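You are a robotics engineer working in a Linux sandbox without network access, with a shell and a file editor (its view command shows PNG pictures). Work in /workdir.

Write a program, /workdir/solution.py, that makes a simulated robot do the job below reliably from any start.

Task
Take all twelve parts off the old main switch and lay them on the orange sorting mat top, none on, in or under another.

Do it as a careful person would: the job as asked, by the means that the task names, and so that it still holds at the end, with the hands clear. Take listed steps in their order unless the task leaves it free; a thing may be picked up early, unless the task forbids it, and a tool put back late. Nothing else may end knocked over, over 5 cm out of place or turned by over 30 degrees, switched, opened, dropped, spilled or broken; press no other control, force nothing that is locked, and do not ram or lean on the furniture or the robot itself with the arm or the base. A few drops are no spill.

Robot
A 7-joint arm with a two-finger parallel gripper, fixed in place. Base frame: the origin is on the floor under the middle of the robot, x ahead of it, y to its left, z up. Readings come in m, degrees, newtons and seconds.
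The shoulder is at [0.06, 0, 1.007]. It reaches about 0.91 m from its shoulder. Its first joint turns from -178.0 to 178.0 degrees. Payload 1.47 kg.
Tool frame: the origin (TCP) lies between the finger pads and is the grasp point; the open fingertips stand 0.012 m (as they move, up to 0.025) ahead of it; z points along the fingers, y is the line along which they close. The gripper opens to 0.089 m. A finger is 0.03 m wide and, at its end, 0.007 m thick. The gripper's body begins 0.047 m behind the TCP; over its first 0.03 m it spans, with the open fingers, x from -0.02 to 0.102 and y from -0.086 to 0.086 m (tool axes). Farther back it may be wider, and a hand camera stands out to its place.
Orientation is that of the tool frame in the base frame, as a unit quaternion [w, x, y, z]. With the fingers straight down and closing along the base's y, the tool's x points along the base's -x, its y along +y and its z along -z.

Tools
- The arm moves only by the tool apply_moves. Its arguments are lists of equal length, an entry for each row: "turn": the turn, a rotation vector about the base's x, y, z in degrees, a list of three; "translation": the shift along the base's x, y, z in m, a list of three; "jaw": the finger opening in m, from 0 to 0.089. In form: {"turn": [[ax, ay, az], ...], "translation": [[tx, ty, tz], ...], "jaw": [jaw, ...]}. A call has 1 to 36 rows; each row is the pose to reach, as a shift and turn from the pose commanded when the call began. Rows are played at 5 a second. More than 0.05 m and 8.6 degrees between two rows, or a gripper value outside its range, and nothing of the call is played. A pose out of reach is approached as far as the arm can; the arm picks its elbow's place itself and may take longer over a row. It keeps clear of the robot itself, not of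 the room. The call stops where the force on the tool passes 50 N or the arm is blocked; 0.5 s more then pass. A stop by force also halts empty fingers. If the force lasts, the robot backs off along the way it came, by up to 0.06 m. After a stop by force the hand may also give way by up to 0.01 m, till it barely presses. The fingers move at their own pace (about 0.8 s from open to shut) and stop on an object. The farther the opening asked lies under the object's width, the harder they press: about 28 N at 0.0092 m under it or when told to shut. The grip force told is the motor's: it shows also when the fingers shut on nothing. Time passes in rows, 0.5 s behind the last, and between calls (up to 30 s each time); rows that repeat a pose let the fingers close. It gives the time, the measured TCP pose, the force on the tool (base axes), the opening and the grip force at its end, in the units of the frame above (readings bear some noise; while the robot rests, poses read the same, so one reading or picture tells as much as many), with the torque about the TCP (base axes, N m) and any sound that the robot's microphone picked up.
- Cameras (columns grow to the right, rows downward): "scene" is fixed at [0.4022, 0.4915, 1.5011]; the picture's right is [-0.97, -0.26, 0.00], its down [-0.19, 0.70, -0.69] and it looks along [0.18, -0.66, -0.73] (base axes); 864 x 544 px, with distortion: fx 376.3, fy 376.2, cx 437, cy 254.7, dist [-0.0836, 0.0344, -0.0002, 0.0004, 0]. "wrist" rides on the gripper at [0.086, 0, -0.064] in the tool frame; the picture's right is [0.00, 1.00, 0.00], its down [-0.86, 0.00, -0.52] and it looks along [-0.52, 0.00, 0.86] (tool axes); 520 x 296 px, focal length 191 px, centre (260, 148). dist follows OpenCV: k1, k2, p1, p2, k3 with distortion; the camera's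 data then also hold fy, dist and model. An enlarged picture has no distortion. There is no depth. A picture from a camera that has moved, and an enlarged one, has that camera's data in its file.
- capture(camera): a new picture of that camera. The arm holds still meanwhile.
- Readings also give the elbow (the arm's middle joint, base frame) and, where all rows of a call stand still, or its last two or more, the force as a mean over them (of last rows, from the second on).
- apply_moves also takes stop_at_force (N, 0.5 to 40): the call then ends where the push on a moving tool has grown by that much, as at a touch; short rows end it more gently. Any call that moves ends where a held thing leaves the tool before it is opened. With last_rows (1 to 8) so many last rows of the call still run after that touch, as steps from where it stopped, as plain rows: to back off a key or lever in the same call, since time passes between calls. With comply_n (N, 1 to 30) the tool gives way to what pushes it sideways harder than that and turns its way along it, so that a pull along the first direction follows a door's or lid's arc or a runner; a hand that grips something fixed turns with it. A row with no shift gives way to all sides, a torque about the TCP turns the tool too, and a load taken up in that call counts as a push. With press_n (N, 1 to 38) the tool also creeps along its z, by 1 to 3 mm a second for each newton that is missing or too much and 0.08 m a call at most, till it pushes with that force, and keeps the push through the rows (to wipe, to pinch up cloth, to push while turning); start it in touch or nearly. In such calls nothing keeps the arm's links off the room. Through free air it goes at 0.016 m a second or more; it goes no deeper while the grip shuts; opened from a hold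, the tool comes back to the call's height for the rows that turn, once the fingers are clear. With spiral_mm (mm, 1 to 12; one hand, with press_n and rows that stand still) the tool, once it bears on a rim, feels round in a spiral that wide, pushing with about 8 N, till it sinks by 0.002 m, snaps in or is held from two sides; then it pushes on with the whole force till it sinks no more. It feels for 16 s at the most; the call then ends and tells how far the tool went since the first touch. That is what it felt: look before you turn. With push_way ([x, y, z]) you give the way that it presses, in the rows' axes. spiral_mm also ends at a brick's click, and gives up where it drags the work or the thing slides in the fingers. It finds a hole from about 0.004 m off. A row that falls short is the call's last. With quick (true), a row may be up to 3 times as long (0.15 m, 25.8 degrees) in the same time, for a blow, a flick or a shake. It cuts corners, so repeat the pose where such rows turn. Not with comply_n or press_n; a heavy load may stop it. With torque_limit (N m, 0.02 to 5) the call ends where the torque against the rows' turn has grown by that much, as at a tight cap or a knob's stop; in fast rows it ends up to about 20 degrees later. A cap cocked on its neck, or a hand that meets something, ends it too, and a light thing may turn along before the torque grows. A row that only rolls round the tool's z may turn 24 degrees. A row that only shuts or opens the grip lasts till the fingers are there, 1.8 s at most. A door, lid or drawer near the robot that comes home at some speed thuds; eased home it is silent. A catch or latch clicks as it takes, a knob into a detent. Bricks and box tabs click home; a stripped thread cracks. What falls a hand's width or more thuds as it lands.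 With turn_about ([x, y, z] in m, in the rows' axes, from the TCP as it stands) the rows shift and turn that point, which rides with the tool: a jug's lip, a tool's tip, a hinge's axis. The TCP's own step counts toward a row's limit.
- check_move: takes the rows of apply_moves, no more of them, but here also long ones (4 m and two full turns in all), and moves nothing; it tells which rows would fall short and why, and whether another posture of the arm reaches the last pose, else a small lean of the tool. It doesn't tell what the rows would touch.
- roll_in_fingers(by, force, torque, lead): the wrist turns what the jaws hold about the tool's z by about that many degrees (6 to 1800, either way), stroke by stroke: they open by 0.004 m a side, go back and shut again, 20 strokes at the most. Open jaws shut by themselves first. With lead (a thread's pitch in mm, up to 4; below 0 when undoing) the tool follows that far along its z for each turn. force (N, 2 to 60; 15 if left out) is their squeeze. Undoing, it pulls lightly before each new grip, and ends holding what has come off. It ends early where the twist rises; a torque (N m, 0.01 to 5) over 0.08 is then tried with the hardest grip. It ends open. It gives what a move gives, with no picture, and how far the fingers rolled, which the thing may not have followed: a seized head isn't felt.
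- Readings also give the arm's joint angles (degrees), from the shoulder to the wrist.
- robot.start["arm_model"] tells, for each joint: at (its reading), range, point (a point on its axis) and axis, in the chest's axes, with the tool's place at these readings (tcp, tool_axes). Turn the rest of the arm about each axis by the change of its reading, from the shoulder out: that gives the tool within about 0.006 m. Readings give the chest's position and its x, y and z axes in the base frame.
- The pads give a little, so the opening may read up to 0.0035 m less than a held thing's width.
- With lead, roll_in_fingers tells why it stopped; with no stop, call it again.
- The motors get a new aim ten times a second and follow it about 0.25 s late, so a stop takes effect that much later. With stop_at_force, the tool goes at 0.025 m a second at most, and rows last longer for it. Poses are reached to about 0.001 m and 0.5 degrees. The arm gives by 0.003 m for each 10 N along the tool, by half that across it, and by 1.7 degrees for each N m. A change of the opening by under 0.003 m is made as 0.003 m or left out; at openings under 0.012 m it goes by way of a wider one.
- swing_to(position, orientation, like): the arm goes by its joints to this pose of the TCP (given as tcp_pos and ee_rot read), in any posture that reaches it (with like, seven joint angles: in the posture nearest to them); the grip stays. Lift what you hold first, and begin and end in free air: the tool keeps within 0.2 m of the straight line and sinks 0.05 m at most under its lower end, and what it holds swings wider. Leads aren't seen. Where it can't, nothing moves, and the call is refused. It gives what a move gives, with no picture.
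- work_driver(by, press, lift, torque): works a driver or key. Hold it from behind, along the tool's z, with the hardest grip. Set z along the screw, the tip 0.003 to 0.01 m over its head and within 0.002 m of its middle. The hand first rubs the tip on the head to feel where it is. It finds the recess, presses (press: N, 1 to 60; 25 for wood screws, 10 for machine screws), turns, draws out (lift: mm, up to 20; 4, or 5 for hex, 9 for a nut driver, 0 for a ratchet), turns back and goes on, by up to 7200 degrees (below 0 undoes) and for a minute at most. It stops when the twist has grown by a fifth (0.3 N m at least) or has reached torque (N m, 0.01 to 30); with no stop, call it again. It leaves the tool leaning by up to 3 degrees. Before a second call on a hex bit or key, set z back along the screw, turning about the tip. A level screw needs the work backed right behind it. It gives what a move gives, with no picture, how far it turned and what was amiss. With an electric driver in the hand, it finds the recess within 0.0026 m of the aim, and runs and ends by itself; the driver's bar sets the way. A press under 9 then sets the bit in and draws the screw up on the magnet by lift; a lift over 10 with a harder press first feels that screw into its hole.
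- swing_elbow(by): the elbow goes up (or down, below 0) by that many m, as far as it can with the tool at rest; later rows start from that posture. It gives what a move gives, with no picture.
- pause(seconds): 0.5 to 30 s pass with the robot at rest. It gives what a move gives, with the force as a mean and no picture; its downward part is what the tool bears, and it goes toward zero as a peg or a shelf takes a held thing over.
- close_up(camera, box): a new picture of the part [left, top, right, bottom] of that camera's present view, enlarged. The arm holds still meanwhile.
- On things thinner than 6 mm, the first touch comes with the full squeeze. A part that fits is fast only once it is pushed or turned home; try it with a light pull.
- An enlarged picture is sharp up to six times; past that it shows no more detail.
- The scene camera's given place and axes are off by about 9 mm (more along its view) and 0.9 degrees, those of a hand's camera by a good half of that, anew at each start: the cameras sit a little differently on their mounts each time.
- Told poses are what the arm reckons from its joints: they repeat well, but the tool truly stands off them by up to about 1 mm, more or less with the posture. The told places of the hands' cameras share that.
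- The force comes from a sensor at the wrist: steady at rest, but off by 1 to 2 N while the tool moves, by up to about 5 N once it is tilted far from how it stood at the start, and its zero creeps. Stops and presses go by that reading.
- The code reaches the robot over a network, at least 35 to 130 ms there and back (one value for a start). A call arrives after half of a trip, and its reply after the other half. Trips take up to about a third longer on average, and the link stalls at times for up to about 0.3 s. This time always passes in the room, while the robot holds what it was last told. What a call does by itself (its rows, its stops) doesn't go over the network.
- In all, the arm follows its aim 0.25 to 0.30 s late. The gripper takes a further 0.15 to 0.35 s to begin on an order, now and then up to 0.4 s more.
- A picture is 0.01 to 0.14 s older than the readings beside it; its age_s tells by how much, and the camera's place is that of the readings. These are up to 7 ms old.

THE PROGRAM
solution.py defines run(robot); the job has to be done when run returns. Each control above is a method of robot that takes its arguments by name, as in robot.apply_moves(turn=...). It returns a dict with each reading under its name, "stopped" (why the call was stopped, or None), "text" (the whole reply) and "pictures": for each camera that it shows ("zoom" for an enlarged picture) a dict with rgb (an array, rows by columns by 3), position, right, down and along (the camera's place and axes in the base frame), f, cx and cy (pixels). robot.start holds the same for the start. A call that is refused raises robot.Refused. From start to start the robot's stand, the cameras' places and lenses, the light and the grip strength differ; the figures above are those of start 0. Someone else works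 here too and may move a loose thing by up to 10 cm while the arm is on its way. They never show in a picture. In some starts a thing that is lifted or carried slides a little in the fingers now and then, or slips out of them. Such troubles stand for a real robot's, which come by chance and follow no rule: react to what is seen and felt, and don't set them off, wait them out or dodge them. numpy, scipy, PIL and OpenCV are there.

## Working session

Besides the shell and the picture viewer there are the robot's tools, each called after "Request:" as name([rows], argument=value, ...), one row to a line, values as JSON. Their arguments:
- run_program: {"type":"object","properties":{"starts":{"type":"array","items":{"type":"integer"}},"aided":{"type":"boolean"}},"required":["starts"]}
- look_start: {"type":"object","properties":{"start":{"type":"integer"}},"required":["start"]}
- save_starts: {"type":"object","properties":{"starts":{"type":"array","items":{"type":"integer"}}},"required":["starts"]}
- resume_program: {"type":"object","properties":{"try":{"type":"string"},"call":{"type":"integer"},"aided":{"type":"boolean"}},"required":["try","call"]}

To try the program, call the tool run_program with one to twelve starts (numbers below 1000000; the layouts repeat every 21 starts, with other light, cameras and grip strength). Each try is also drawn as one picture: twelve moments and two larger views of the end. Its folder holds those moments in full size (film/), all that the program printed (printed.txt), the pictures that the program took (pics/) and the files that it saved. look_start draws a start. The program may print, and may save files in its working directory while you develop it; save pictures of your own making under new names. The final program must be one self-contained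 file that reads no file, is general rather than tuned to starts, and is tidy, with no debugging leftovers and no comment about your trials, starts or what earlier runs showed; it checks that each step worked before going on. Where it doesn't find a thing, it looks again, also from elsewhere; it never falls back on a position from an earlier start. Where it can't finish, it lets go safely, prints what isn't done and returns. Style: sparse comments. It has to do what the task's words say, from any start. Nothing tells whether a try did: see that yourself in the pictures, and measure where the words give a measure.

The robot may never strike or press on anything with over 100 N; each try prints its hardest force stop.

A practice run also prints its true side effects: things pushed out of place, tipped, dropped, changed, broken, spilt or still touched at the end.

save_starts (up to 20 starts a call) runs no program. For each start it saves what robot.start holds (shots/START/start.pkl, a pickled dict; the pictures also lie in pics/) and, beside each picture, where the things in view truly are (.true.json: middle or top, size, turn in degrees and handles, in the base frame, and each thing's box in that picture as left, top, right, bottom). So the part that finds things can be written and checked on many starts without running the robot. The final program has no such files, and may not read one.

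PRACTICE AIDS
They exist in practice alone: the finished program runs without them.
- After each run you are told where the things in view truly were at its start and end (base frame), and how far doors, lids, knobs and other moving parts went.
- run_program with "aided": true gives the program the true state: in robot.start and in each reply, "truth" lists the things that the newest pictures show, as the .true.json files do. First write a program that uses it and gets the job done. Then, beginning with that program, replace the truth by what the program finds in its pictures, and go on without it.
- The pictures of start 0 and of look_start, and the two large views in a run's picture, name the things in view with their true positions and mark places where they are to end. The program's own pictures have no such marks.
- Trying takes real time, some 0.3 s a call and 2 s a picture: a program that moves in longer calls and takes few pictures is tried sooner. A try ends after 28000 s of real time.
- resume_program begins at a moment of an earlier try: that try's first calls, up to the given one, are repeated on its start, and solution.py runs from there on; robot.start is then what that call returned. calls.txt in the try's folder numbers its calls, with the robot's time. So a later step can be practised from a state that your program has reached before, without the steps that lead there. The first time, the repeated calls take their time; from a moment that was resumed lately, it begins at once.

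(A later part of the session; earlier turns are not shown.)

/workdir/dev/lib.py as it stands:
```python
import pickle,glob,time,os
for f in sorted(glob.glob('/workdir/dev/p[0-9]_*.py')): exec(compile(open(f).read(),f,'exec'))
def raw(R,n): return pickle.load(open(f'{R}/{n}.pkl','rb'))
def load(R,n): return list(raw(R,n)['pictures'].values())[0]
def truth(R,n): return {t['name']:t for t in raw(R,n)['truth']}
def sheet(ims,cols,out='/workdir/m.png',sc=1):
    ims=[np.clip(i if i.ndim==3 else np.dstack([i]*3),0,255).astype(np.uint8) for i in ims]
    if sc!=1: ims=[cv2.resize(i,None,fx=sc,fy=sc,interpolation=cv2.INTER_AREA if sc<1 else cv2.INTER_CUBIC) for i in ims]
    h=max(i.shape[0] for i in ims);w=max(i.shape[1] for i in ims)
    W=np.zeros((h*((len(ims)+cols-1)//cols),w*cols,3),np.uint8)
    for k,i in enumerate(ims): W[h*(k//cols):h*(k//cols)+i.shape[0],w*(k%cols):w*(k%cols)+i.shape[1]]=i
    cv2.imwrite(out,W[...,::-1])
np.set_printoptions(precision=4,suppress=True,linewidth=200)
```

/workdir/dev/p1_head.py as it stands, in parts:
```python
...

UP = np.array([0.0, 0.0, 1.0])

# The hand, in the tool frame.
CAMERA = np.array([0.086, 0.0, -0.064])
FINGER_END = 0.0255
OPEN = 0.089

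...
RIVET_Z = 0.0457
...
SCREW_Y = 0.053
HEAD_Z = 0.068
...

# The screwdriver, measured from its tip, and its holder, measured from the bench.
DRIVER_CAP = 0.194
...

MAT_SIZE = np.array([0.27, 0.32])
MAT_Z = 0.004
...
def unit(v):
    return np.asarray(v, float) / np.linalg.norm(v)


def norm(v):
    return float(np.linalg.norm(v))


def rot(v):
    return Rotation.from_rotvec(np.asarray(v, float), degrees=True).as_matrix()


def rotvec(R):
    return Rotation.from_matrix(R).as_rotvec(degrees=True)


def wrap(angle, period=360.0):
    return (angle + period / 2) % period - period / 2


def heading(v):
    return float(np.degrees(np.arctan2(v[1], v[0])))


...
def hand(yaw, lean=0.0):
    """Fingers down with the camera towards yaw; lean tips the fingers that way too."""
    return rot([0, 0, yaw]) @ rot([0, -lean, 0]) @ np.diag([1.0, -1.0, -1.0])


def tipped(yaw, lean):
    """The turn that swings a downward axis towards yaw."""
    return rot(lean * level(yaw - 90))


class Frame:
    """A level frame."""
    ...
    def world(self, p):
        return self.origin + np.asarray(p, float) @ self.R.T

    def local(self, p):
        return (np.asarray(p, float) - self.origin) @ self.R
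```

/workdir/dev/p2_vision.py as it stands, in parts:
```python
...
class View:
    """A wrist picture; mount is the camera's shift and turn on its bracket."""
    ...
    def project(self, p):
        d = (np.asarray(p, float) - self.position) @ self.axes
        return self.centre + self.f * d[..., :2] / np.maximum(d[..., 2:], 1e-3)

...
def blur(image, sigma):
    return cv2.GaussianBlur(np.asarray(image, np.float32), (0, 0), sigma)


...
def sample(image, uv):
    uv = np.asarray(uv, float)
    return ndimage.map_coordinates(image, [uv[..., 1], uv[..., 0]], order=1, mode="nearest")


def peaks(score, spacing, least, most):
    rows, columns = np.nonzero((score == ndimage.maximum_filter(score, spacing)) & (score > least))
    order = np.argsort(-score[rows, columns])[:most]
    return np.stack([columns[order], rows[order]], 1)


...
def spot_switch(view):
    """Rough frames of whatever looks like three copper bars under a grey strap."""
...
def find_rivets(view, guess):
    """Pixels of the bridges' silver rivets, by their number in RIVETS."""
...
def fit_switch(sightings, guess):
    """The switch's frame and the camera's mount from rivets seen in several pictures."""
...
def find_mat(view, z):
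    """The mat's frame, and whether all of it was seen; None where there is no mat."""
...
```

View /workdir/m.png

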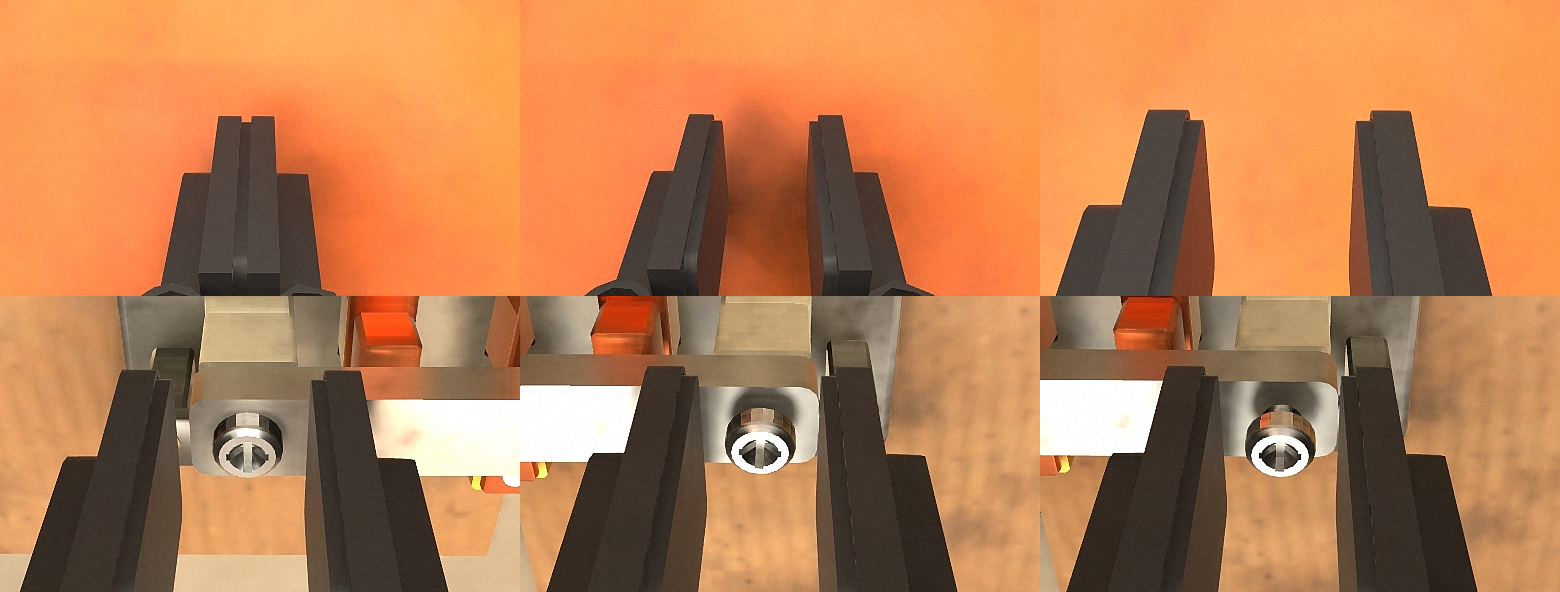

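```bash
cd /workdir; sed -n 120,140p runs/010_start1/calls.txt; echo; sed -n 120,134p runs/009_start1/calls.txt; grep -E 'tcp_pos|stopped|rolled|screw|mean' runs/009_start1/log.txt | tail -12 | cut -c1-200; cat runs/010_start1/printed.txt | head
```

```text
120 202.6 s apply_moves
121 202.7 s capture
122 202.8 s close_up
123 204.1 s apply_moves
124 205.9 s apply_moves
125 207.9 s apply_moves
126 209.8 s apply_moves
127 209.9 s capture
128 210.0 s close_up
129 213.2 s roll_in_fingers
130 213.3 s capture
131 213.4 s close_up
132 215.5 s roll_in_fingers
133 215.6 s capture
134 215.7 s close_up
135 217.2 s apply_moves
136 218.2 s apply_moves
137 219.2 s apply_moves
138 221.3 s apply_moves
139 222.5 s apply_moves
140 224.7 s apply_moves

120 203.5 s apply_moves
121 203.6 s capture
122 203.7 s close_up
123 204.9 s apply_moves
124 206.7 s apply_moves
125 208.8 s apply_moves
126 210.6 s apply_moves
127 210.7 s capture
128 210.8 s close_up
129 275.0 s roll_in_fingers
130 275.1 s capture
131 275.2 s close_up
132 319.1 s roll_in_fingers
133 319.2 s capture
134 319.3 s close_up
[(' screw', [0.63, 0.003, 0.808], -90.0, 0, [0.798, 0.818]), (' screw', [0.63, -0.103, 0.81], 48.0, 0, [0.8, 0.82]), ('driver', [0.622, 0.127, 0.915], -41.0, 86, [0.811, 1.018])]
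[(' screw', [0.63, 0.003, 0.808], -90.0, 0, [0.798, 0.818]), (' screw', [0.63, -0.103, 0.81], 48.0, 0, [0.8, 0.82]), ('driver', [0.62, 0.126, 0.915], -31.0, 87, [0.811, 1.018])]
[(' screw', [0.63, 0.003, 0.808], -90.0, 0, [0.798, 0.818]), (' screw', [0.63, -0.103, 0.81], 48.0, 0, [0.8, 0.82]), ('driver', [0.618, 0.127, 0.914], -28.0, 87, [0.81, 1.018])]
[(' screw', [0.63, 0.003, 0.808], -90.0, 0, [0.798, 0.818]), (' screw', [0.63, -0.103, 0.81], 48.0, 0, [0.8, 0.82]), ('driver', [0.629, 0.124, 0.862], -50.0, 88, [0.759, 0.965])]
tcp_pos: [0.6302, -0.1032, 0.8433]
mean force: [0.01, -0.17, -0.24]
fingers rolled: -900.0
[(' screw', [0.63, 0.003, 0.808], -90.0, 0, [0.798, 0.818]), (' screw', [0.63, -0.103, 0.813], -133.0, 0, [0.803, 0.823]), ('driver', [0.628, 0.124, 0.862], -46.0, 88, [0.759, 0.965])]
tcp_pos: [0.629, -0.1032, 0.8504]
fingers rolled: -540.0
stopped: it has come off its thread and is still held
[(' screw', [0.63, 0.003, 0.808], -90.0, 0, [0.798, 0.818]), (' screw', [0.63, -0.103, 0.82], 46.0, 1, [0.81, 0.83]), ('driver', [0.628, 0.124, 0.862], -46.0, 88, [0.759, 0.965])]
```

```bash
cd /workdir; cat > dev/p3_arm.py <<'EOF'
# ---------------------------------------------------------------- the arm

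def spare_reach(p, R):
    """How far the arm is from being stretched out at this pose of the tool."""
    wrist = np.asarray(p, float) - 0.2467 * R[:, 2] - SHOULDER
    along = wrist @ R[:, 2]
    across = np.sqrt(np.maximum((wrist ** 2).sum(-1) - along ** 2, 0))
    return 0.6489 - np.hypot(along, across - 0.076)


def within_reach(p, R, pivot, most=40):
    """The pose, tipped outwards about the pivot as far as it takes to reach it."""
    for lean in np.arange(0, most, 0.5):
        turn = tipped(heading(pivot - SHOULDER), lean)
        pose = pivot + turn @ (p - pivot), turn @ R
        if spare_reach(*pose) > 0.004:
            break
    return pose


def aimed(target, R, distance):
    """The pose from which the wrist camera sees the target clear of the fingers."""
    sight = rot([0, -20, 0])[:, 2]
    return within_reach(target - R @ (CAMERA + distance * sight), R, np.asarray(target, float))


class Arm:
    """Moves in the base frame; p and R are the commanded pose, which each call starts from."""

    def __init__(self, robot):
        self.robot, self.jaw, self.mount = robot, OPEN, np.zeros(6)
        self.restart(robot.start)

    def measured(self):
        w, x, y, z = self.reply["ee_rot"]
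        return np.array(self.reply["tcp_pos"], float), Rotation.from_quat([x, y, z, w]).as_matrix()

    def restart(self, reply):
        self.reply, self.readings = reply, 1
        self.p, self.R = self.measured()
        return reply

    @property
    def width(self):
        return self.reply["gripper_width"]

    def rows(self, poses, step):
        p, R, roll = self.p, self.R, self.reply["joint angles"][6]
        rows = []
        for goal, facing in poses:
            axis = np.cross(R[:, 2], facing[:, 2])
            swing = axis / max(norm(axis), 1e-9) * np.degrees(np.arctan2(norm(axis), R[:, 2] @ facing[:, 2]))
            roll += heading(goal - SHOULDER) - heading(p - SHOULDER)
            twist = rotvec((rot(swing) @ R).T @ facing)[2]
            if abs(twist) > 20:
                twist = wrap(roll + twist) - roll
            count = int(np.ceil(max(norm(goal - p) / step, np.hypot(norm(swing), twist) / 8, 1e-6)))
            rows += [(p + f * (goal - p), rot(f * swing) @ R @ rot([0, 0, f * twist]))
                     for f in np.arange(1, count + 1) / count]
            p, R, roll = np.asarray(goal, float), facing, roll + twist
        return rows

    def move(self, *poses, jaw=None, step=0.04, **limits):
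        """Goes through the poses; tells whether it got to the last one unhindered."""
        self.jaw = self.jaw if jaw is None else jaw
        rows = self.rows(poses or [(self.p, self.R)], step)
        rows += rows[-1:]
        for first in range(0, len(rows), 36):
            part = rows[first:first + 36]
            self.reply = self.robot.apply_moves(turn=[rotvec(R @ self.R.T).tolist() for _, R in part],
                                                translation=[(p - self.p).tolist() for p, _ in part],
                                                jaw=[float(self.jaw)] * len(part), **limits)
            (p, R), (self.p, self.R) = self.measured(), part[-1]
            shift, turn = p - self.p, rotvec(R @ self.R.T)
            if self.reply["stopped"] or norm(shift) > 0.005 or norm(turn) > 3:
                self.restart(self.reply)
                return False
            if norm(self.reply["contact_force"]) < 2:
                self.readings = min(self.readings + 1, 8)
                self.p, self.R = self.p + shift / self.readings, rot(turn / self.readings) @ self.R
        return True

    def shift(self, by, **options):
        return self.move((self.p + by, self.R), **options)

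    def swing(self, p, R):
        x, y, z, w = Rotation.from_matrix(R).as_quat().tolist()
        self.restart(self.robot.swing_to(position=list(map(float, p)), orientation=[w, x, y, z],
                                         like=[heading(p - SHOULDER), 20, 0, 80, 0, 70, 0]))

    def look(self, target=None, size=0.0):
        """A wrist picture, enlarged to the given size around the target."""
        if target is None:
            return View(self.robot.capture(camera="wrist")["pictures"]["wrist"], self.mount)
        lens = self.robot.start["pictures"]["wrist"]
        frame = np.array(np.shape(lens["rgb"])[1::-1], float)
        p, R = self.measured()
        d = (R.T @ (target - p) - CAMERA) @ CAMERA_AXES
        half = frame / 2 * np.clip(size * lens["f"] / d[2] / frame[1], 1 / 6, 1)
        centre = np.clip([lens["cx"], lens["cy"]] + lens["f"] * d[:2] / d[2], half, frame - half)
        box = np.round(np.r_[centre - half, centre + half]).astype(int).tolist()
        return View(self.robot.close_up(camera="wrist", box=box)["pictures"]["zoom"], self.mount)


EOF
python3 - <<'EOF'
s=open('/workdir/dev/p1_head.py').read()
s=s.replace('''UP = np.array([0.0, 0.0, 1.0])
''','''UP = np.array([0.0, 0.0, 1.0])
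SHOULDER = np.array([0.06, 0.0, 1.007])
''').replace('''FINGER_END = 0.0255
''','''CAMERA_AXES = np.array([[0.0, 1.0, 0.0], [-0.856, 0.0, -0.517], [-0.517, 0.0, 0.856]]).T
FINGER_END = 0.0255
''')
i=s.index('# The screwdriver'); j=s.index('MAT_SIZE')
s=s[:i]+s[j:]
open('/workdir/dev/p1_head.py','w').write(s)
EOF
cat > dev/x_dev.py <<'EOF'

import sys, pickle
_run = run
class _Spy:
    def __init__(s, r):
        s._r = r; s.start = r.start; s.Refused = r.Refused; s.n = 0
    def __getattr__(s, name):
        f = getattr(s._r, name)
        def call(**kw):
            s.n += 1
            fr = sys._getframe(1); chain = []
            while fr and fr.f_code.co_name != 'run': chain.append(fr.f_code.co_name); fr = fr.f_back
            who = '<'.join(c for c in chain if c not in ('move', 'shift', 'look', '<listcomp>'))[:40]
            try: o = f(**kw)
            except Exception as e:
                print('#%d' % s.n, who, name, 'REFUSED', e); raise
            if name in ('capture', 'close_up'):
                pickle.dump(dict(o, who=who), open('c%03d.pkl' % s.n, 'wb'))
                print('#%d' % s.n, who, name)
            elif 'tcp_pos' in o:
                ex = {k: v for k, v in kw.items() if k not in ('turn', 'translation', 'jaw', 'position', 'orientation', 'like')}
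                print('#%d' % s.n, who, name[:5], ex or '', 't%.0f' % o['t'], o['tcp_pos'], 'F', o['contact_force'], 'w', o['gripper_width'], o['grasp_force'], 'J', [round(j) for j in o['joint angles']], (o['stopped'] or '')[:110], [l for l in o['text'].split('\n') if 'sound' in l or 'rolled' in l or 'heard' in l] or '')
            return o
        return call
def run(robot):
    out = sys.stdout
    sys.stdout = open('log.txt', 'w', buffering=1)
    np.set_printoptions(precision=4, suppress=True, linewidth=200)
    try: _run(_Spy(robot))
    except Exception:
        import traceback; traceback.print_exc(file=sys.stdout); raise
    finally: sys.stdout = out
EOF
cat > dev/e1.py <<'EOF'
def run(robot):
    arm = Arm(robot)
    arm.shift([0, 0, 1.15 - arm.p[2]])
    arm.swing(np.array([0.56, 0, 1.15]), hand(0, 20))
    sw = spot_switch(arm.look())[0]
    sg = []
    for yaw, lean, dist, off in [(0, 20, .35, 0), (-80, 10, .26, 0), (0, 30, .2, 0), (0, 15, .2, -0.1), (0, -5, .2, 0), (70, 10, .28, 0)]:
        top = sw.world([0, 0, RIVET_Z])
        arm.move(aimed(top + [0, off, 0], hand(yaw, lean), dist))
        v = arm.look(top, 0.15); r = find_rivets(v, sw)
        if r:
            sg.append((v.picture, r)); sw, arm.mount, e = fit_switch(sg, sw)
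        print('SW', len(r), sw.origin, sw.yaw, arm.mount, e)
    pickle.dump((sw.origin, sw.yaw, arm.mount), open('cal.pkl', 'wb'))
    arm.move((np.array([0.56, -0.1, 1.12]), hand(0, 20)))
    mat = find_mat(arm.look(), sw.origin[2] + MAT_Z)[0]
    def overview():
        arm.move(aimed(mat.origin, hand(0, 16), 0.36), jaw=OPEN); return arm.look(mat.origin, 0.31)
    mat = find_mat(overview(), sw.origin[2] + MAT_Z)[0]; print('MAT', mat.origin, mat.yaw)
    def views():
        for yaw, lean in [(0, 20), (-90, -10), (0, -10)]:
            top = sw.world([0, 0, 0.035]); arm.move(aimed(top, hand(yaw, lean), 0.2), jaw=OPEN); arm.look(top, 0.14)
    def tcp(tip, R): return within_reach(tip - FINGER_END * R[:, 2], R, tip)
    def put(xy, yaw, lean, hang, opening):
        R = hand(yaw, lean); spot = mat.world([*xy, 0])
        arm.move(tcp(spot + 0.085 * UP, R), tcp(spot + (hang + 0.012) * UP, R), step=0.03)
        arm.shift(-0.03 * UP, step=0.002, stop_at_force=2.5)
        arm.look(arm.p + 0.03 * arm.R[:, 2], 0.08)
        arm.move(jaw=opening)
        arm.shift(0.06 * UP, step=0.015)
        arm.look(spot, 0.12)
    def take(local, yaw, opening):
        tip = sw.world(local); p, R = tcp(tip, hand(sw.yaw + yaw))
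        high = tcp(sw.world([*local[:2], 0.085]), R)
        arm.move((np.r_[arm.p[:2], max(arm.p[2], high[0][2])], arm.R), high, jaw=opening)
        arm.move((p, R), step=0.005, stop_at_force=5)
        arm.look(tip, 0.06)
        return high
    for k, y in enumerate((-SCREW_Y, SCREW_Y)):
        high = take([0, y, HEAD_Z - 0.003], 0, 0.02)
        for i in range(5):
            o = arm.restart(robot.roll_in_fingers(by=-1800, lead=-1, force=25))
            if o['stopped']: break
        arm.jaw = 0
        arm.shift(0.025 * UP, step=0.005)
        put([(0.03, -0.10), (0.09, -0.02)][k], -70, 40, 0.016, 0.025)
    high = take([0, 0, 0.0565], -90, 0.032)
    arm.move(jaw=0); arm.move(high, step=0.005)
    put((-0.105, 0.07), -90, 0, 0.002, 0.03)
    views()
    for k, y in enumerate((-0.03, 0, 0.03)):
        high = take([0, y, 0.048], -90, 0.034)
        arm.move(jaw=0); arm.shift(0.045 * UP, step=0.005)
        put([(-0.07, -0.10), (0.07, 0.1), (0.0, -0.02)][k], -70, [40, 30, 20][k], 0.028, 0.04)
    views()
    for k, (y, x) in enumerate(itertools.product((-0.03, 0, 0.03), (-0.03, 0.03))):
        high = take([x, y, 0.033], 0, 0.022)
        arm.move(jaw=0); arm.move(high, step=0.005)
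        put([(-0.10, -0.04), (-0.06, -0.01), (-0.065, 0.04), (-0.065, 0.085), (-0.065, 0.13), (-0.02, 0.12)][k], 0, 0, 0.013, 0.026)
    views()
    overview()
EOF
cat dev/p[0-9]_*.py dev/e1.py dev/x_dev.py > solution.py; python3 -c "import solution"
```

```text
(no output)
```

Request:
run_program(starts=[1,0,3], aided=true)

```text
start 1: the program ran to its end; ended at 658 s after 175 calls; force stops 0; side effects: none; picture: runs/011_start1/film.png
truly, at the start (base frame, m): orange sorting mat top top [0.615, -0.335, 0.754], turned -90.0 degrees; steel strap middle [0.63, -0.05, 0.81], turned -90.0 degrees; brass terminal middle [0.603, -0.02, 0.781], turned -90.0 degrees; brass terminal middle [0.603, -0.05, 0.781], turned -90.0 degrees; brass terminal middle [0.603, -0.08, 0.781], turned -90.0 degrees; brass terminal middle [0.657, -0.02, 0.781], turned -90.0 degrees; brass terminal middle [0.657, -0.05, 0.781], turned -90.0 degrees; brass terminal middle [0.657, -0.08, 0.781], turned -90.0 degrees; copper bridge middle [0.63, -0.02, 0.788], turned -90.0 degrees; copper bridge middle [0.63, -0.05, 0.788], turned -90.0 degrees; copper bridge middle [0.63, -0.08, 0.788], turned -90.0 degrees; strap screw middle [0.63, 0.003, 0.808], turned -90.0 degrees; strap screw middle [0.63, -0.103, 0.808], turned -90.0 degrees; yellow cross screwdriver middle [0.633, 0.126, 0.862], turned -109.0 degrees; casing middle [0.762, 0.49, 0.759], turned -95.0 degrees
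truly, at the end (base frame, m): orange sorting mat top top [0.615, -0.335, 0.754], turned -90.0 degrees; steel strap middle [0.504, -0.266, 0.758], turned -90.0 degrees; brass terminal middle [0.547, -0.206, 0.765], turned -90.0 degrees; brass terminal middle [0.547, -0.296, 0.765], turned -90.0 degrees; brass terminal middle [0.603, -0.091, 0.787], turned 95.0 degrees; brass terminal middle [0.586, -0.216, 0.765], turned -90.0 degrees; brass terminal middle [0.657, -0.05, 0.781], turned -90.0 degrees; brass terminal middle [0.657, -0.08, 0.781], turned -90.0 degrees; copper bridge middle [0.638, -0.069, 0.79], turned -131.0 degrees; copper bridge middle [0.675, -0.228, 0.76], turned -70.0 degrees; copper bridge middle [0.539, -0.435, 0.76], turned -70.0 degrees; strap screw middle [0.698, -0.355, 0.758], turned 20.0 degrees; strap screw middle [0.639, -0.434, 0.758], turned -161.0 degrees

start 0: the program ran to its end; ended at 511 s after 173 calls; force stops 0; side effects: none; picture: runs/011_start0/film.png
truly, at the start (base frame, m): orange sorting mat top top [0.715, -0.185, 0.754], turned -90.0 degrees; steel strap middle [0.73, 0.1, 0.81], turned -90.0 degrees; brass terminal middle [0.703, 0.13, 0.781], turned -90.0 degrees; brass terminal middle [0.703, 0.1, 0.781], turned -90.0 degrees; brass terminal middle [0.703, 0.07, 0.781], turned -90.0 degrees; copper bridge middle [0.73, 0.13, 0.788], turned -90.0 degrees; copper bridge middle [0.73, 0.1, 0.788], turned -90.0 degrees; copper bridge middle [0.73, 0.07, 0.788], turned -90.0 degrees
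truly, at the end (base frame, m): orange sorting mat top top [0.715, -0.185, 0.754], turned -90.0 degrees; steel strap middle [0.729, 0.099, 0.811], turned -90.0 degrees; brass terminal middle [0.703, 0.13, 0.782], turned -90.0 degrees; brass terminal middle [0.703, 0.1, 0.782], turned -91.0 degrees; brass terminal middle [0.703, 0.07, 0.782], turned -89.0 degrees; brass terminal middle [0.757, 0.13, 0.782], turned -92.0 degrees; brass terminal middle [0.757, 0.1, 0.782], turned -90.0 degrees; brass terminal middle [0.757, 0.07, 0.782], turned -90.0 degrees; copper bridge middle [0.73, 0.13, 0.789], turned -89.0 degrees; copper bridge middle [0.73, 0.1, 0.789], turned -89.0 degrees; copper bridge middle [0.73, 0.07, 0.789], turned -89.0 degrees; strap screw middle [0.805, -0.203, 0.758], turned -163.0 degrees; strap screw middle [0.73, 0.047, 0.808], turned 102.0 degrees

start 3: the program ran to its end; ended at 686 s after 175 calls; force stops 0; side effects: none; picture: runs/011_start3/film.png
truly, at the start (base frame, m): orange sorting mat top top [0.715, -0.335, 0.754], turned -90.0 degrees; steel strap middle [0.73, -0.05, 0.81], turned -90.0 degrees; brass terminal middle [0.703, -0.02, 0.781], turned -90.0 degrees; brass terminal middle [0.703, -0.05, 0.781], turned -90.0 degrees; brass terminal middle [0.703, -0.08, 0.781], turned -90.0 degrees; copper bridge middle [0.73, -0.02, 0.788], turned -90.0 degrees; copper bridge middle [0.73, -0.05, 0.788], turned -90.0 degrees; copper bridge middle [0.73, -0.08, 0.788], turned -90.0 degrees; yellow cross screwdriver middle [0.733, 0.126, 0.862], turned -109.0 degrees
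truly, at the end (base frame, m): orange sorting mat top top [0.715, -0.335, 0.754], turned -90.0 degrees; steel strap middle [0.603, -0.266, 0.758], turned -90.0 degrees; brass terminal middle [0.647, -0.205, 0.765], turned -90.0 degrees; brass terminal middle [0.646, -0.295, 0.765], turned -90.0 degrees; brass terminal middle [0.611, -0.375, 0.765], turned -90.0 degrees; brass terminal middle [0.685, -0.215, 0.765], turned -90.0 degrees; brass terminal middle [0.585, -0.108, 0.758], turned -77.0 degrees; brass terminal middle [0.645, -0.345, 0.765], turned -90.0 degrees; copper bridge middle [0.705, -0.346, 0.76], turned -70.0 degrees; copper bridge middle [0.777, -0.23, 0.76], turned -70.0 degrees; copper bridge middle [0.639, -0.434, 0.76], turned -70.0 degrees; strap screw middle [0.796, -0.355, 0.758], turned -165.0 degrees; strap screw middle [0.735, -0.435, 0.758], turned 64.0 degrees
```

```bash
cd /workdir; sed -n 1,62p runs/011_start0/log.txt | grep -v close_up | cut -c1-250
```

```text
#1  apply  t1 [0.4081, -0.1957, 1.1496] F [0.1, 0.1, -0.1] w 0.0888 0.0 J [-39, -13, 8, 101, 2, 92, 149]  
#2 swing swing  t5 [0.56, 0.0002, 1.1499] F [0.0, -0.1, 0.2] w 0.0888 0.2 J [0, -11, 0, 105, 0, 66, 0]  
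#3  capture
#4  apply  t10 [0.6743, 0.1059, 1.0028] F [-0.1, -0.1, 0.4] w 0.0888 0.1 J [6, 14, 6, 100, -7, 46, 15]  
SW 6 [0.7256 0.1003 0.7368] 0.09241523281583466 [ 0.      0.     -0.      0.0312 -0.0446 -0.0086] 0.18777000189949614
#6  apply  t13 [0.7204, 0.1283, 0.9607] F [0.0, -0.5, 0.0] w 0.0888 0.0 J [18, 47, -8, 50, -5, 84, 94]  
SW 6 [0.7307 0.1015 0.7373] 0.08712289698295675 [-0.0007 -0.0045 -0.0013  0.0984 -0.1339 -0.0411] 0.19640149037720858
#8  apply  t16 [0.6539, 0.101, 0.8821] F [-0.1, -0.3, 0.3] w 0.0888 0.1 J [9, 17, 0, 122, -23, 12, 30]  
SW 6 [0.7296 0.1007 0.7484] 0.09209837162811764 [ 0.003   0.     -0.0116  0.3487 -0.6432 -0.1404] 0.18898660969848013
#10  apply  t18 [0.6802, 0.001, 0.9094] F [0.1, 0.0, 0.1] w 0.0888 0.0 J [-8, 22, 9, 103, -5, 40, 3]  
SW 6 [0.7298 0.101  0.7462] -0.29870420481461496 [ 0.0026  0.0006 -0.0092  0.5902 -0.6953  0.1686] 0.23303298728346944
#12  apply  t20 [0.7226, 0.101, 0.9168] F [0.0, 0.0, 0.0] w 0.0888 0.0 J [4, 53, 9, 46, -7, 86, 11]  
SW 6 [0.7294 0.1005 0.75  ] 0.1857161397894858 [ 0.0028 -0.0003 -0.0131  0.2131 -0.5365 -0.344 ] 0.2768434352751651
#14  apply  t23 [0.721, 0.0775, 0.9939] F [0.1, -0.1, 0.0] w 0.0888 0.1 J [-11, 40, 25, 61, -7, 77, -61]  
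SW 6 [0.7296 0.1004 0.75  ] 0.1897426850032981 [ 0.003  -0.0004 -0.0131  0.232  -0.5937 -0.35  ] 0.31297698287744474
#16  apply  t26 [0.5596, -0.1006, 1.1193] F [0.1, 0.0, -0.1] w 0.0888 0.1 J [-27, -9, 12, 108, 8, 62, -17]  
#17  capture
#18 overview apply  t28 [0.6753, -0.1865, 1.0274] F [0.1, 0.1, -0.1] w 0.0888 0.1 J [-27, 21, 10, 84, 1, 59, -18]  
MAT [ 0.7135 -0.1853  0.754 ] 0.0
#20 take apply  t31 [0.7298, 0.0478, 0.8605] F [0.2, 0.1, 0.0] w 0.0204 0.0 J [-4, 48, 12, 66, -10, 68, 8]  
#21 take apply {'stop_at_force': 5} t33 [0.7299, 0.047, 0.8409] F [0.1, 0.0, 0.1] w 0.0204 0.0 J [-4, 48, 12, 68, -10, 65, 8]  
#23  roll_ {'by': -1800, 'lead': -1, 'force': 25} t56 [0.7315, 0.0474, 0.8432] F [0.0, -0.3, 0.1] w 0.0 22.5 J [-1, 48, 8, 67, -6, 65, 7] the grip shut on nothing ['fingers rolled: -180.0']
#24  apply  t58 [0.7313, 0.0473, 0.8684] F [0.0, -0.1, 0.0] w 0.0 22.5 J [-1, 47, 8, 65, -6, 68, 7]  
#25 put apply  t62 [0.7382, -0.2696, 0.8011] F [-0.1, -0.3, 0.3] w 0.0 22.6 J [6, 55, -30, 81, -22, 29, 80]  
#26 put apply {'stop_at_force': 2.5} t65 [0.7377, -0.2693, 0.7824] F [-0.5, -0.2, 1.2] w 0.0 22.5 J [6, 57, -30, 81, -22, 28, 81] stopped in row 13: the force on the tool changed by as much as was asked; the commanded pose now lies on the r 
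#28 put apply  t67 [0.7374, -0.27, 0.7831] F [-0.7, -1.0, 1.9] w 0.0249 0.0 J [6, 57, -30, 81, -22, 28, 81]  
#29 put apply  t68 [0.7378, -0.2697, 0.8421] F [-0.2, -0.3, 0.2] w 0.0249 0.0 J [6, 50, -30, 82, -22, 32, 77]  
#31 take apply  t72 [0.7296, 0.1533, 0.8604] F [-0.1, -0.3, 0.1] w 0.0199 0.0 J [10, 52, 6, 57, -5, 71, 15]  
#32 take apply {'stop_at_force': 5} t74 [0.7294, 0.1533, 0.8405] F [0.1, -0.2, 0.2] w 0.0199 0.1 J [9, 53, 6, 59, -6, 68, 15]  
#34  roll_ {'by': -1800, 'lead': -1, 'force': 25} t145 [0.731, 0.1531, 0.842] F [0.0, 0.0, 0.1] w 0.0168 0.1 J [-3, 56, 30, 59, -26, 70, -156]  ['fingers rolled: -900.0']
#35  roll_ {'by': -1800, 'lead': -1, 'force': 25} t220 [0.73, 0.1527, 0.844] F [0.2, 0.0, 0.0] w 0.0176 0.0 J [-3, 55, 29, 61, -25, 69, -156]  ['fingers rolled: -900.0']
#36  roll_ {'by': -1800, 'lead': -1, 'force': 25} t265 [0.7298, 0.1524, 0.8503] F [0.0, 0.0, 0.0] w 0.0104 27.6 J [-3, 54, 30, 60, -25, 70, -156] it has come off its thread and is still held ['fingers rolled: -540.0']
#37  apply  t267 [0.7296, 0.1522, 0.875] F [0.2, 0.0, -0.1] w 0.0104 28.2 J [-3, 53, 30, 58, -24, 73, -157]  
#38 put apply  t275 [0.7979, -0.19, 0.8012] F [0.1, -0.2, 0.2] w 0.0104 27.8 J [11, 66, -33, 61, -11, 42, 77]  
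#39 put apply {'stop_at_force': 2.5} t278 [0.7984, -0.1896, 0.7868] F [0.2, -0.3, 1.1] w 0.0104 27.8 J [11, 68, -33, 61, -11, 42, 78] stopped in row 10: the force on the tool changed by as much as was asked; the commanded pose now lies on the r 
#41 put apply  t279 [0.7984, -0.1896, 0.7867] F [0.0, -0.3, 0.4] w 0.0249 0.1 J [11, 68, -33, 61, -11, 42, 78]  
#42 put apply  t281 [0.7983, -0.1898, 0.8467] F [0.1, -0.2, 0.3] w 0.0249 0.1 J [12, 62, -34, 62, -11, 46, 75]  
#44 take apply  t284 [0.7291, 0.1009, 0.8606] F [0.2, -0.1, 0.1] w 0.0316 0.1 J [18, 49, -17, 63, 14, 69, 92]  
#45 take apply {'stop_at_force': 5} t286 [0.7291, 0.1002, 0.8319] F [0.2, 0.0, 0.2] w 0.0316 0.0 J [18, 51, -16, 65, 14, 66, 92]  
#47  apply  t288 [0.7292, 0.1002, 0.8321] F [0.6, -0.1, 0.5] w 0.016 27.6 J [18, 51, -16, 65, 14, 65, 92]  
#48  apply  t290 [0.7288, 0.1002, 0.8591] F [0.4, -0.2, -1.0] w 0.0 22.7 J [18, 50, -17, 63, 14, 69, 92] stopped in row 7: the held thing left the tool; the commanded pose is now the measured one 
#49 put apply  t293 [0.6084, -0.1156, 0.7934] F [0.3, 0.0, 0.1] w 0.0 22.5 J [7, 32, -21, 106, 15, 45, 68]  
#50 put apply {'stop_at_force': 2.5} t295 [0.6086, -0.1156, 0.7787] F [0.5, 0.0, 0.4] w 0.0 23.0 J [6, 34, -20, 106, 16, 43, 68] stopped in row 10: the force on the tool changed by as much as was asked; the commanded pose now lies on the r 
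#52 put apply  t297 [0.609, -0.1155, 0.7792] F [1.7, 0.1, 1.7] w 0.0297 0.1 J [6, 33, -20, 106, 16, 43, 68]  
#53 put apply  t299 [0.6086, -0.1153, 0.8389] F [0.2, 0.0, 0.0] w 0.03 0.0 J [8, 27, -22, 105, 13, 50, 70]  
#55 views apply  t302 [0.6705, 0.1007, 0.8955] F [0.1, -0.3, 0.0] w 0.0885 0.1 J [15, 21, -5, 110, -4, 30, 14]  
```

```bash
cd /workdir; for s in 1 3; do grep -E 'roll|left|leave|slip|sound|heard|thud' runs/011_start$s/log.txt | cut -c1-300; echo; done
```

```text
#23  roll_ {'by': -1800, 'lead': -1, 'force': 25} t108 [0.6299, -0.103, 0.8416] F [0.2, 0.2, -0.2] w 0.0168 0.0 J [-39, 33, 35, 99, -23, 54, -176]  ['fingers rolled: -900.0']
#24  roll_ {'by': -1800, 'lead': -1, 'force': 25} t181 [0.6298, -0.1032, 0.8437] F [0.0, -0.1, -0.1] w 0.0176 0.1 J [-41, 33, 37, 100, -24, 54, -175]  ['fingers rolled: -900.0']
#25  roll_ {'by': -1800, 'lead': -1, 'force': 25} t226 [0.6295, -0.1037, 0.851] F [0.1, 0.0, -0.3] w 0.0104 26.0 J [-42, 33, 37, 100, -23, 55, -176] it has come off its thread and is still held ['fingers rolled: -540.0']
#36  roll_ {'by': -1800, 'lead': -1, 'force': 25} t312 [0.6287, 0.0026, 0.8425] F [0.3, -0.1, -0.3] w 0.0176 0.0 J [-30, 31, 35, 102, -22, 53, -176]  ['fingers rolled: -910.0']
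#37  roll_ {'by': -1800, 'lead': -1, 'force': 25} t387 [0.6303, 0.0026, 0.8444] F [0.1, -0.2, -0.1] w 0.0176 0.1 J [-31, 32, 37, 101, -22, 54, -175]  ['fingers rolled: -900.0']
#38  roll_ {'by': -1800, 'lead': -1, 'force': 25} t419 [0.6297, 0.0031, 0.8506] F [0.1, -0.1, -0.4] w 0.0104 25.5 J [-32, 32, 37, 101, -22, 56, -175] it has come off its thread and is still held ['fingers rolled: -360.0']
#67  apply  t473 [0.6293, -0.0799, 0.8686] F [0.2, -0.3, -0.9] w 0.024 26.0 J [4, 26, -14, 99, 8, 55, 77]  ['heard: pop']
#78  apply  t493 [0.6296, -0.0496, 0.8683] F [0.2, -0.2, -1.2] w 0.024 25.7 J [9, 26, -16, 100, 9, 55, 79]  ['heard: pop']
#79 put apply  t495 [0.6747, -0.224, 0.8168] F [0.7, -0.4, 0.3] w 0.0 19.7 J [9, 40, -28, 100, -17, 29, 73] stopped in row 10: the held thing left the tool; the commanded pose is now the measured one 
#88  apply  t509 [0.6293, -0.0197, 0.8235] F [0.9, -0.4, 0.0] w 0.024 25.6 J [12, 30, -16, 103, 10, 49, 82]  ['heard: pop']
#90 put apply  t513 [0.6214, -0.1243, 0.8669] F [0.1, -0.1, -0.3] w 0.0 21.1 J [6, 25, -20, 104, 4, 50, 70] stopped in row 4: the held thing left the tool; the commanded pose is now the measured one 
#105  apply  t538 [0.5999, -0.0805, 0.8093] F [0.6, -0.6, 2.6] w 0.0141 26.0 J [-5, 26, -3, 110, 2, 44, -10]  ['heard: pop']
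#106  apply  t540 [0.5996, -0.0799, 0.8418] F [0.4, -0.3, -0.2] w 0.0 20.1 J [-5, 23, -4, 109, 2, 48, -10] stopped in row 7: the held thing left the tool; the commanded pose is now the measured one 
#127  apply  t578 [0.5997, -0.0498, 0.8094] F [0.1, -1.0, 0.1] w 0.0141 25.8 J [-4, 25, -2, 111, 1, 44, -6]  ['heard: pop']
#149  apply  t616 [0.5996, -0.0198, 0.8091] F [0.5, -1.0, 0.3] w 0.0141 26.0 J [-2, 25, -1, 111, 0, 44, -2]  ['heard: pop']
#161  apply  t638 [0.6589, -0.0195, 0.8608] F [0.2, 0.0, -0.5] w 0.0141 25.9 J [-1, 31, -1, 92, 1, 57, -2]  ['heard: pop']

#23  roll_ {'by': -1800, 'lead': -1, 'force': 25} t97 [0.7305, -0.1023, 0.8414] F [-0.3, -0.3, 0.0] w 0.0133 0.0 J [-24, 53, 28, 63, -24, 69, -161]  ['fingers rolled: -661.0']
#24  roll_ {'by': -1800, 'lead': -1, 'force': 25} t173 [0.73, -0.102, 0.8436] F [0.2, -0.1, 0.1] w 0.0172 0.1 J [-23, 53, 26, 63, -22, 69, -162]  ['fingers rolled: -900.0']
#25  roll_ {'by': -1800, 'lead': -1, 'force': 25} t231 [0.7298, -0.1016, 0.8507] F [0.4, 0.0, -0.4] w 0.0104 23.8 J [-23, 52, 26, 63, -22, 69, -162] it has come off its thread and is still held ['fingers rolled: -720.0']
#36  roll_ {'by': -1800, 'lead': -1, 'force': 25} t318 [0.7301, 0.004, 0.8429] F [-0.1, -0.6, -0.1] w 0.0172 0.1 J [-16, 50, 28, 68, -24, 66, -158]  ['fingers rolled: -890.0']
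#37  roll_ {'by': -1800, 'lead': -1, 'force': 25} t385 [0.73, 0.0038, 0.844] F [-0.2, -0.4, 0.0] w 0.0164 0.0 J [-17, 50, 28, 69, -23, 66, -157]  ['fingers rolled: -720.0']
#38  roll_ {'by': -1800, 'lead': -1, 'force': 25} t443 [0.7294, 0.0034, 0.8513] F [-0.2, -0.5, 0.0] w 0.0104 24.2 J [-17, 50, 29, 68, -23, 67, -158] it has come off its thread and is still held ['fingers rolled: -720.0']
#67  apply  t498 [0.7301, -0.0786, 0.8687] F [-0.2, -0.3, -0.4] w 0.0241 23.7 J [3, 49, -17, 63, 13, 70, 77]  ['heard: pop']
#78  apply  t518 [0.7299, -0.0481, 0.868] F [0.1, -1.0, -0.6] w 0.0241 23.8 J [6, 48, -18, 65, 14, 69, 79]  ['heard: pop']
#89  apply  t537 [0.73, -0.0185, 0.8685] F [-0.1, -0.3, -0.7] w 0.0241 24.0 J [9, 47, -17, 66, 14, 69, 82]  ['heard: pop']
#106  apply  t566 [0.7005, -0.078, 0.8606] F [0.0, -0.4, -0.6] w 0.014 24.2 J [-7, 40, 0, 77, 0, 63, -7]  ['heard: pop']
#116  apply  t584 [0.7605, -0.0791, 0.8092] F [0.8, -1.7, 2.7] w 0.014 23.8 J [-6, 60, -1, 51, 1, 68, -7]  ['heard: pop']
#127  apply  t605 [0.7004, -0.049, 0.8093] F [0.0, -2.2, 2.5] w 0.014 23.6 J [-4, 43, 0, 81, 0, 56, -4]  ['heard: pop']
#138  apply  t625 [0.7602, -0.0492, 0.8093] F [0.1, -1.7, 3.1] w 0.014 23.9 J [-4, 59, 0, 52, 0, 68, -4]  ['heard: pop']
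#140 put apply  t629 [0.6927, -0.1635, 0.8634] F [-0.5, -0.2, 0.1] w 0.0 18.8 J [-14, 42, -1, 74, 1, 64, -16] stopped in row 5: the held thing left the tool; the commanded pose is now the measured one 
#149  apply  t644 [0.6999, -0.0189, 0.808] F [-0.4, -1.1, 0.0] w 0.014 23.7 J [-2, 43, 0, 82, 0, 55, -2]  ['heard: pop']
#160  apply  t663 [0.7602, -0.0188, 0.809] F [-0.2, -1.1, 0.2] w 0.014 23.8 J [-2, 59, 0, 53, 0, 68, -2]  ['heard: pop']
```

```bash
cd /workdir; cat > dev/pics.py <<'EOF'
import sys,re,pickle,glob,numpy as np,cv2
# pics.py cols scale dir pattern-or-numbers
cols=int(sys.argv[1]); sc=float(sys.argv[2]); ims=[]; R=None
for a in sys.argv[3:]:
    if 'start' in a: R='runs/'+a; continue
    fs=[f'{R}/c{int(a):03d}.pkl'] if a.isdigit() else [f for f in sorted(glob.glob(R+'/c[0-9]*.pkl')) if re.match(a,pickle.load(open(f,'rb'))['who'])]
    for f in fs:
        im=np.asarray(list(pickle.load(open(f,'rb'))['pictures'].values())[0]['rgb'])
        im=cv2.resize(im,None,fx=sc,fy=sc,interpolation=cv2.INTER_AREA if sc<1 else cv2.INTER_CUBIC)
        cv2.putText(im,f.split('/')[1].split('start')[1]+':'+f.split('/')[-1][1:-4],(2,12),0,0.4,(0,255,255),1); ims.append(im)
h=max(i.shape[0] for i in ims);w=max(i.shape[1] for i in ims)
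W=np.zeros((h*((len(ims)+cols-1)//cols),w*cols,3),np.uint8)
for k,i in enumerate(ims): W[h*(k//cols):h*(k//cols)+i.shape[0],w*(k%cols):w*(k%cols)+i.shape[1]]=i
cv2.imwrite('m.png',W[...,::-1])
EOF
python3 dev/pics.py 3 1 011_start3 views overview 011_start1 175
```

```text
(no output)
```

View /workdir/m.png

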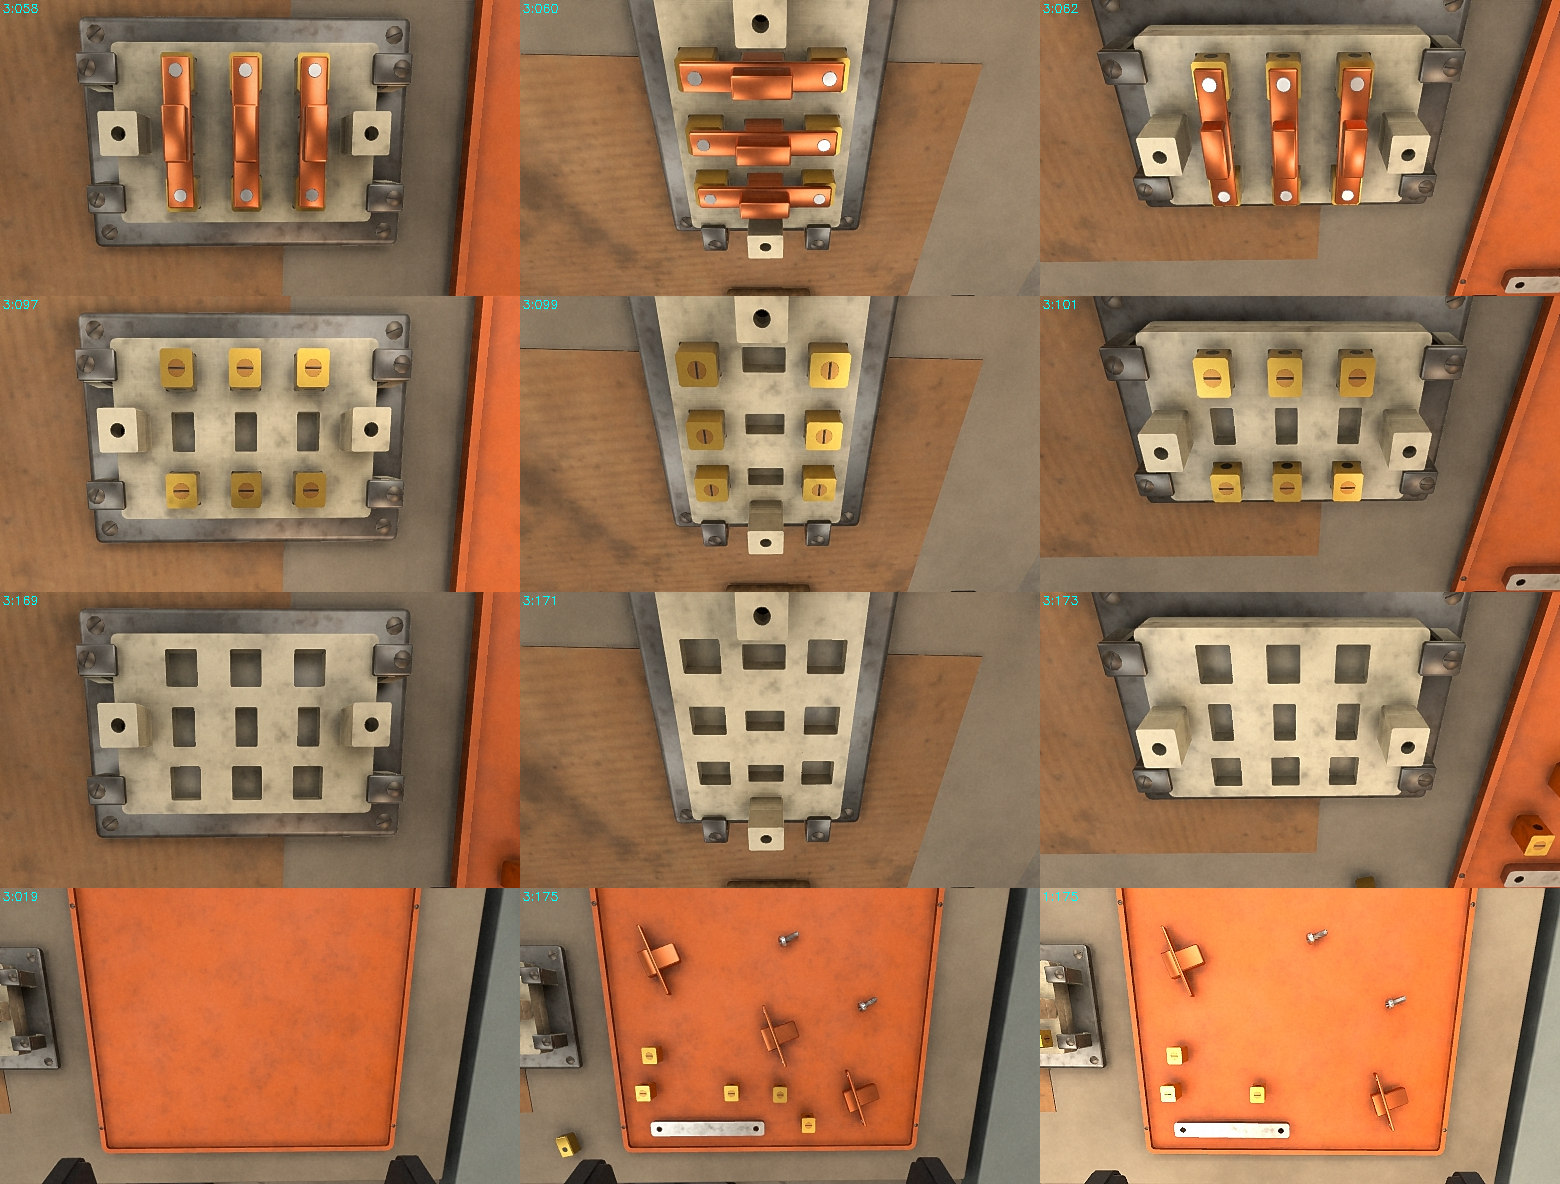

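```bash
cd /workdir; cat > dev/t5.py <<'EOF'
from lib import *
R='runs/011_start3'
o,yaw,mount=pickle.load(open(R+'/cal.pkl','rb')); sw=Frame(o,yaw); print(o,yaw,mount)
def V(n): return View(load(R,'c%03d'%n),mount)
views={n:V(n) for n in (5,7,9,11,13,15,58,60,62,97,99,101,169,171,173,19)}
G={}
for n,v in views.items():
    L=np.log(blur(v.rgb,0.7)+8); G[n]=(cv2.Sobel(L,cv2.CV_32F,1,0),cv2.Sobel(L,cv2.CV_32F,0,1))
def edge(a,b,ns):
    s=0
    for n in ns:
        P=views[n].project(sw.world(np.linspace(a,b,30))); d=unit(P[-1]-P[0])
        ok=((P>1)&(P<[518,294])).all(1)
        if ok.sum()<10: continue
        g=[abs((sample(G[n][0][...,c],P[ok])*d[1]-sample(G[n][1][...,c],P[ok])*d[0]).mean()) for c in range(3)]
        s+=np.sqrt(np.mean(g))
    return s
def scan(name,f,us,zs,ns):
    S=np.array([[edge(*f(u,z),ns) for u in us] for z in zs])
    pk=peaks(S,5,0,4); print(name,[(round(us[u]*1e3,1),round(zs[z]*1e3,1),round(float(S[z,u]),2)) for u,z in pk])
A=lambda a,b,s=0.5: np.arange(a,b,s)/1e3
al=[5,7,9,11,13,15,169,171,173,19]
np.set_printoptions(legacy='1.25')
scan('ceramic +x',lambda u,z:([u,-.04,z],[u,.04,z]),A(36,46),A(0,34,1),al)
scan('plate +x',lambda u,z:([u,-.04,z],[u,.04,z]),A(52,66),A(-2,14,1),al)
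scan('plate -y',lambda u,z:([-.015,-u,z],[.015,-u,z]),A(76,92),A(-2,14,1),al)
scan('ceramic -y',lambda u,z:([-.019,-u,z],[.019,-u,z]),A(58,70),A(0,34,1),al)
scan('clamp -y',lambda u,z:([.023,-u,z],[.033,-u,z]),A(50,80),A(24,42,1),al)
scan('clamp x',lambda u,z:([u,-.058,z],[u,-.07,z]),A(16,40),A(24,42,1),al)
scan('post x',lambda u,z:([u,-.047,z],[u,-.059,z]),A(-12,12),A(50,60,1),[58,60,62,97,99,101,169,171,173])
scan('post y',lambda u,z:([-.006,-u,z],[.006,-u,z]),A(40,66),A(50,60,1),[58,60,62,97,99,101,169,171,173])
scan('pocket x',lambda u,z:([u,-.005,z],[u,.005,z]),A(4,39),A(22,34,1),[169,171,173])
scan('pocket y',lambda u,z:([.021,u,z],[.033,u,z]),A(-12,12),A(22,34,1),[169,171,173])
scan('slot y',lambda u,z:([-.006,u,z],[.006,u,z]),A(-12,12),A(22,34,1),[169,171,173])
scan('block y',lambda u,z:([-.01,u,z],[.01,u,z]),A(-8,8),A(54,56,1),[58,60,62])
print(raw(R,'c175')['truth'][-3:])
EOF
python3 dev/t5.py; python3 dev/pics.py 4 0.75 011_start3 put take
```

```text
[ 0.7302 -0.0486  0.7501] 0.0025703701936186513 [0.0026 0.0071 0.0031 0.1804 1.1594 0.3585]
ceramic +x [(42.0, 30.0, 10.82), (43.5, 18.0, 8.62), (41.0, 4.0, 6.97), (38.5, 14.0, 6.12)]
plate +x [(59.5, 4.0, 8.09), (63.5, -2.0, 3.61), (63.0, 3.0, 3.35), (62.0, 9.0, 3.32)]
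plate -y [(84.0, 4.0, 7.5), (82.5, 8.0, 6.51), (87.5, -2.0, 6.08), (80.0, -2.0, 4.33)]
ceramic -y [(62.5, 29.0, 8.03), (64.0, 24.0, 7.25), (66.5, 15.0, 6.57), (68.5, 9.0, 5.8)]
clamp -y [(59.5, 29.0, 9.3), (61.0, 24.0, 8.9), (56.0, 40.0, 7.28), (79.5, 26.0, 7.05)]
clamp x [(22.5, 31.0, 7.27), (24.0, 34.0, 6.92), (24.5, 24.0, 6.78), (37.5, 32.0, 6.44)]
post x [(-9.0, 56.0, 11.16), (2.5, 56.0, 10.48), (-2.5, 56.0, 9.49), (9.5, 57.0, 9.23)]
post y [(55.5, 55.0, 10.94), (45.0, 55.0, 10.23), (50.5, 56.0, 10.11), (44.5, 58.0, 10.0)]
pocket x [(9.5, 30.0, 5.01), (35.5, 30.0, 4.73), (19.0, 30.0, 4.6), (19.5, 24.0, 3.45)]
pocket y [(7.5, 29.0, 5.07), (-7.0, 29.0, 4.63), (7.5, 24.0, 3.7), (11.5, 22.0, 2.07)]
slot y [(-5.0, 29.0, 4.96), (5.5, 29.0, 4.82), (5.5, 23.0, 3.51), (-5.0, 22.0, 3.46)]
block y [(-4.0, 54.0, 3.57), (5.0, 55.0, 3.12), (-1.5, 55.0, 1.29)]
[{'name': 'copper bridge', 'centre': [0.639, -0.434, 0.76], 'size': [0.012, 0.066, 0.035], 'yaw': -70.0, 'tilt': 87, 'foot_top_z': [0.753, 0.767]}, {'name': 'strap screw', 'centre': [0.796, -0.355, 0.758], 'size': [0.011, 0.011, 0.02], 'yaw': -165.0, 'tilt': 79, 'foot_top_z': [0.749, 0.767]}, {'name': 'strap screw', 'centre': [0.735, -0.435, 0.758], 'size': [0.011, 0.011, 0.02], 'yaw': 64.0, 'tilt': 79, 'foot_top_z': [0.75, 0.766]}]
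```

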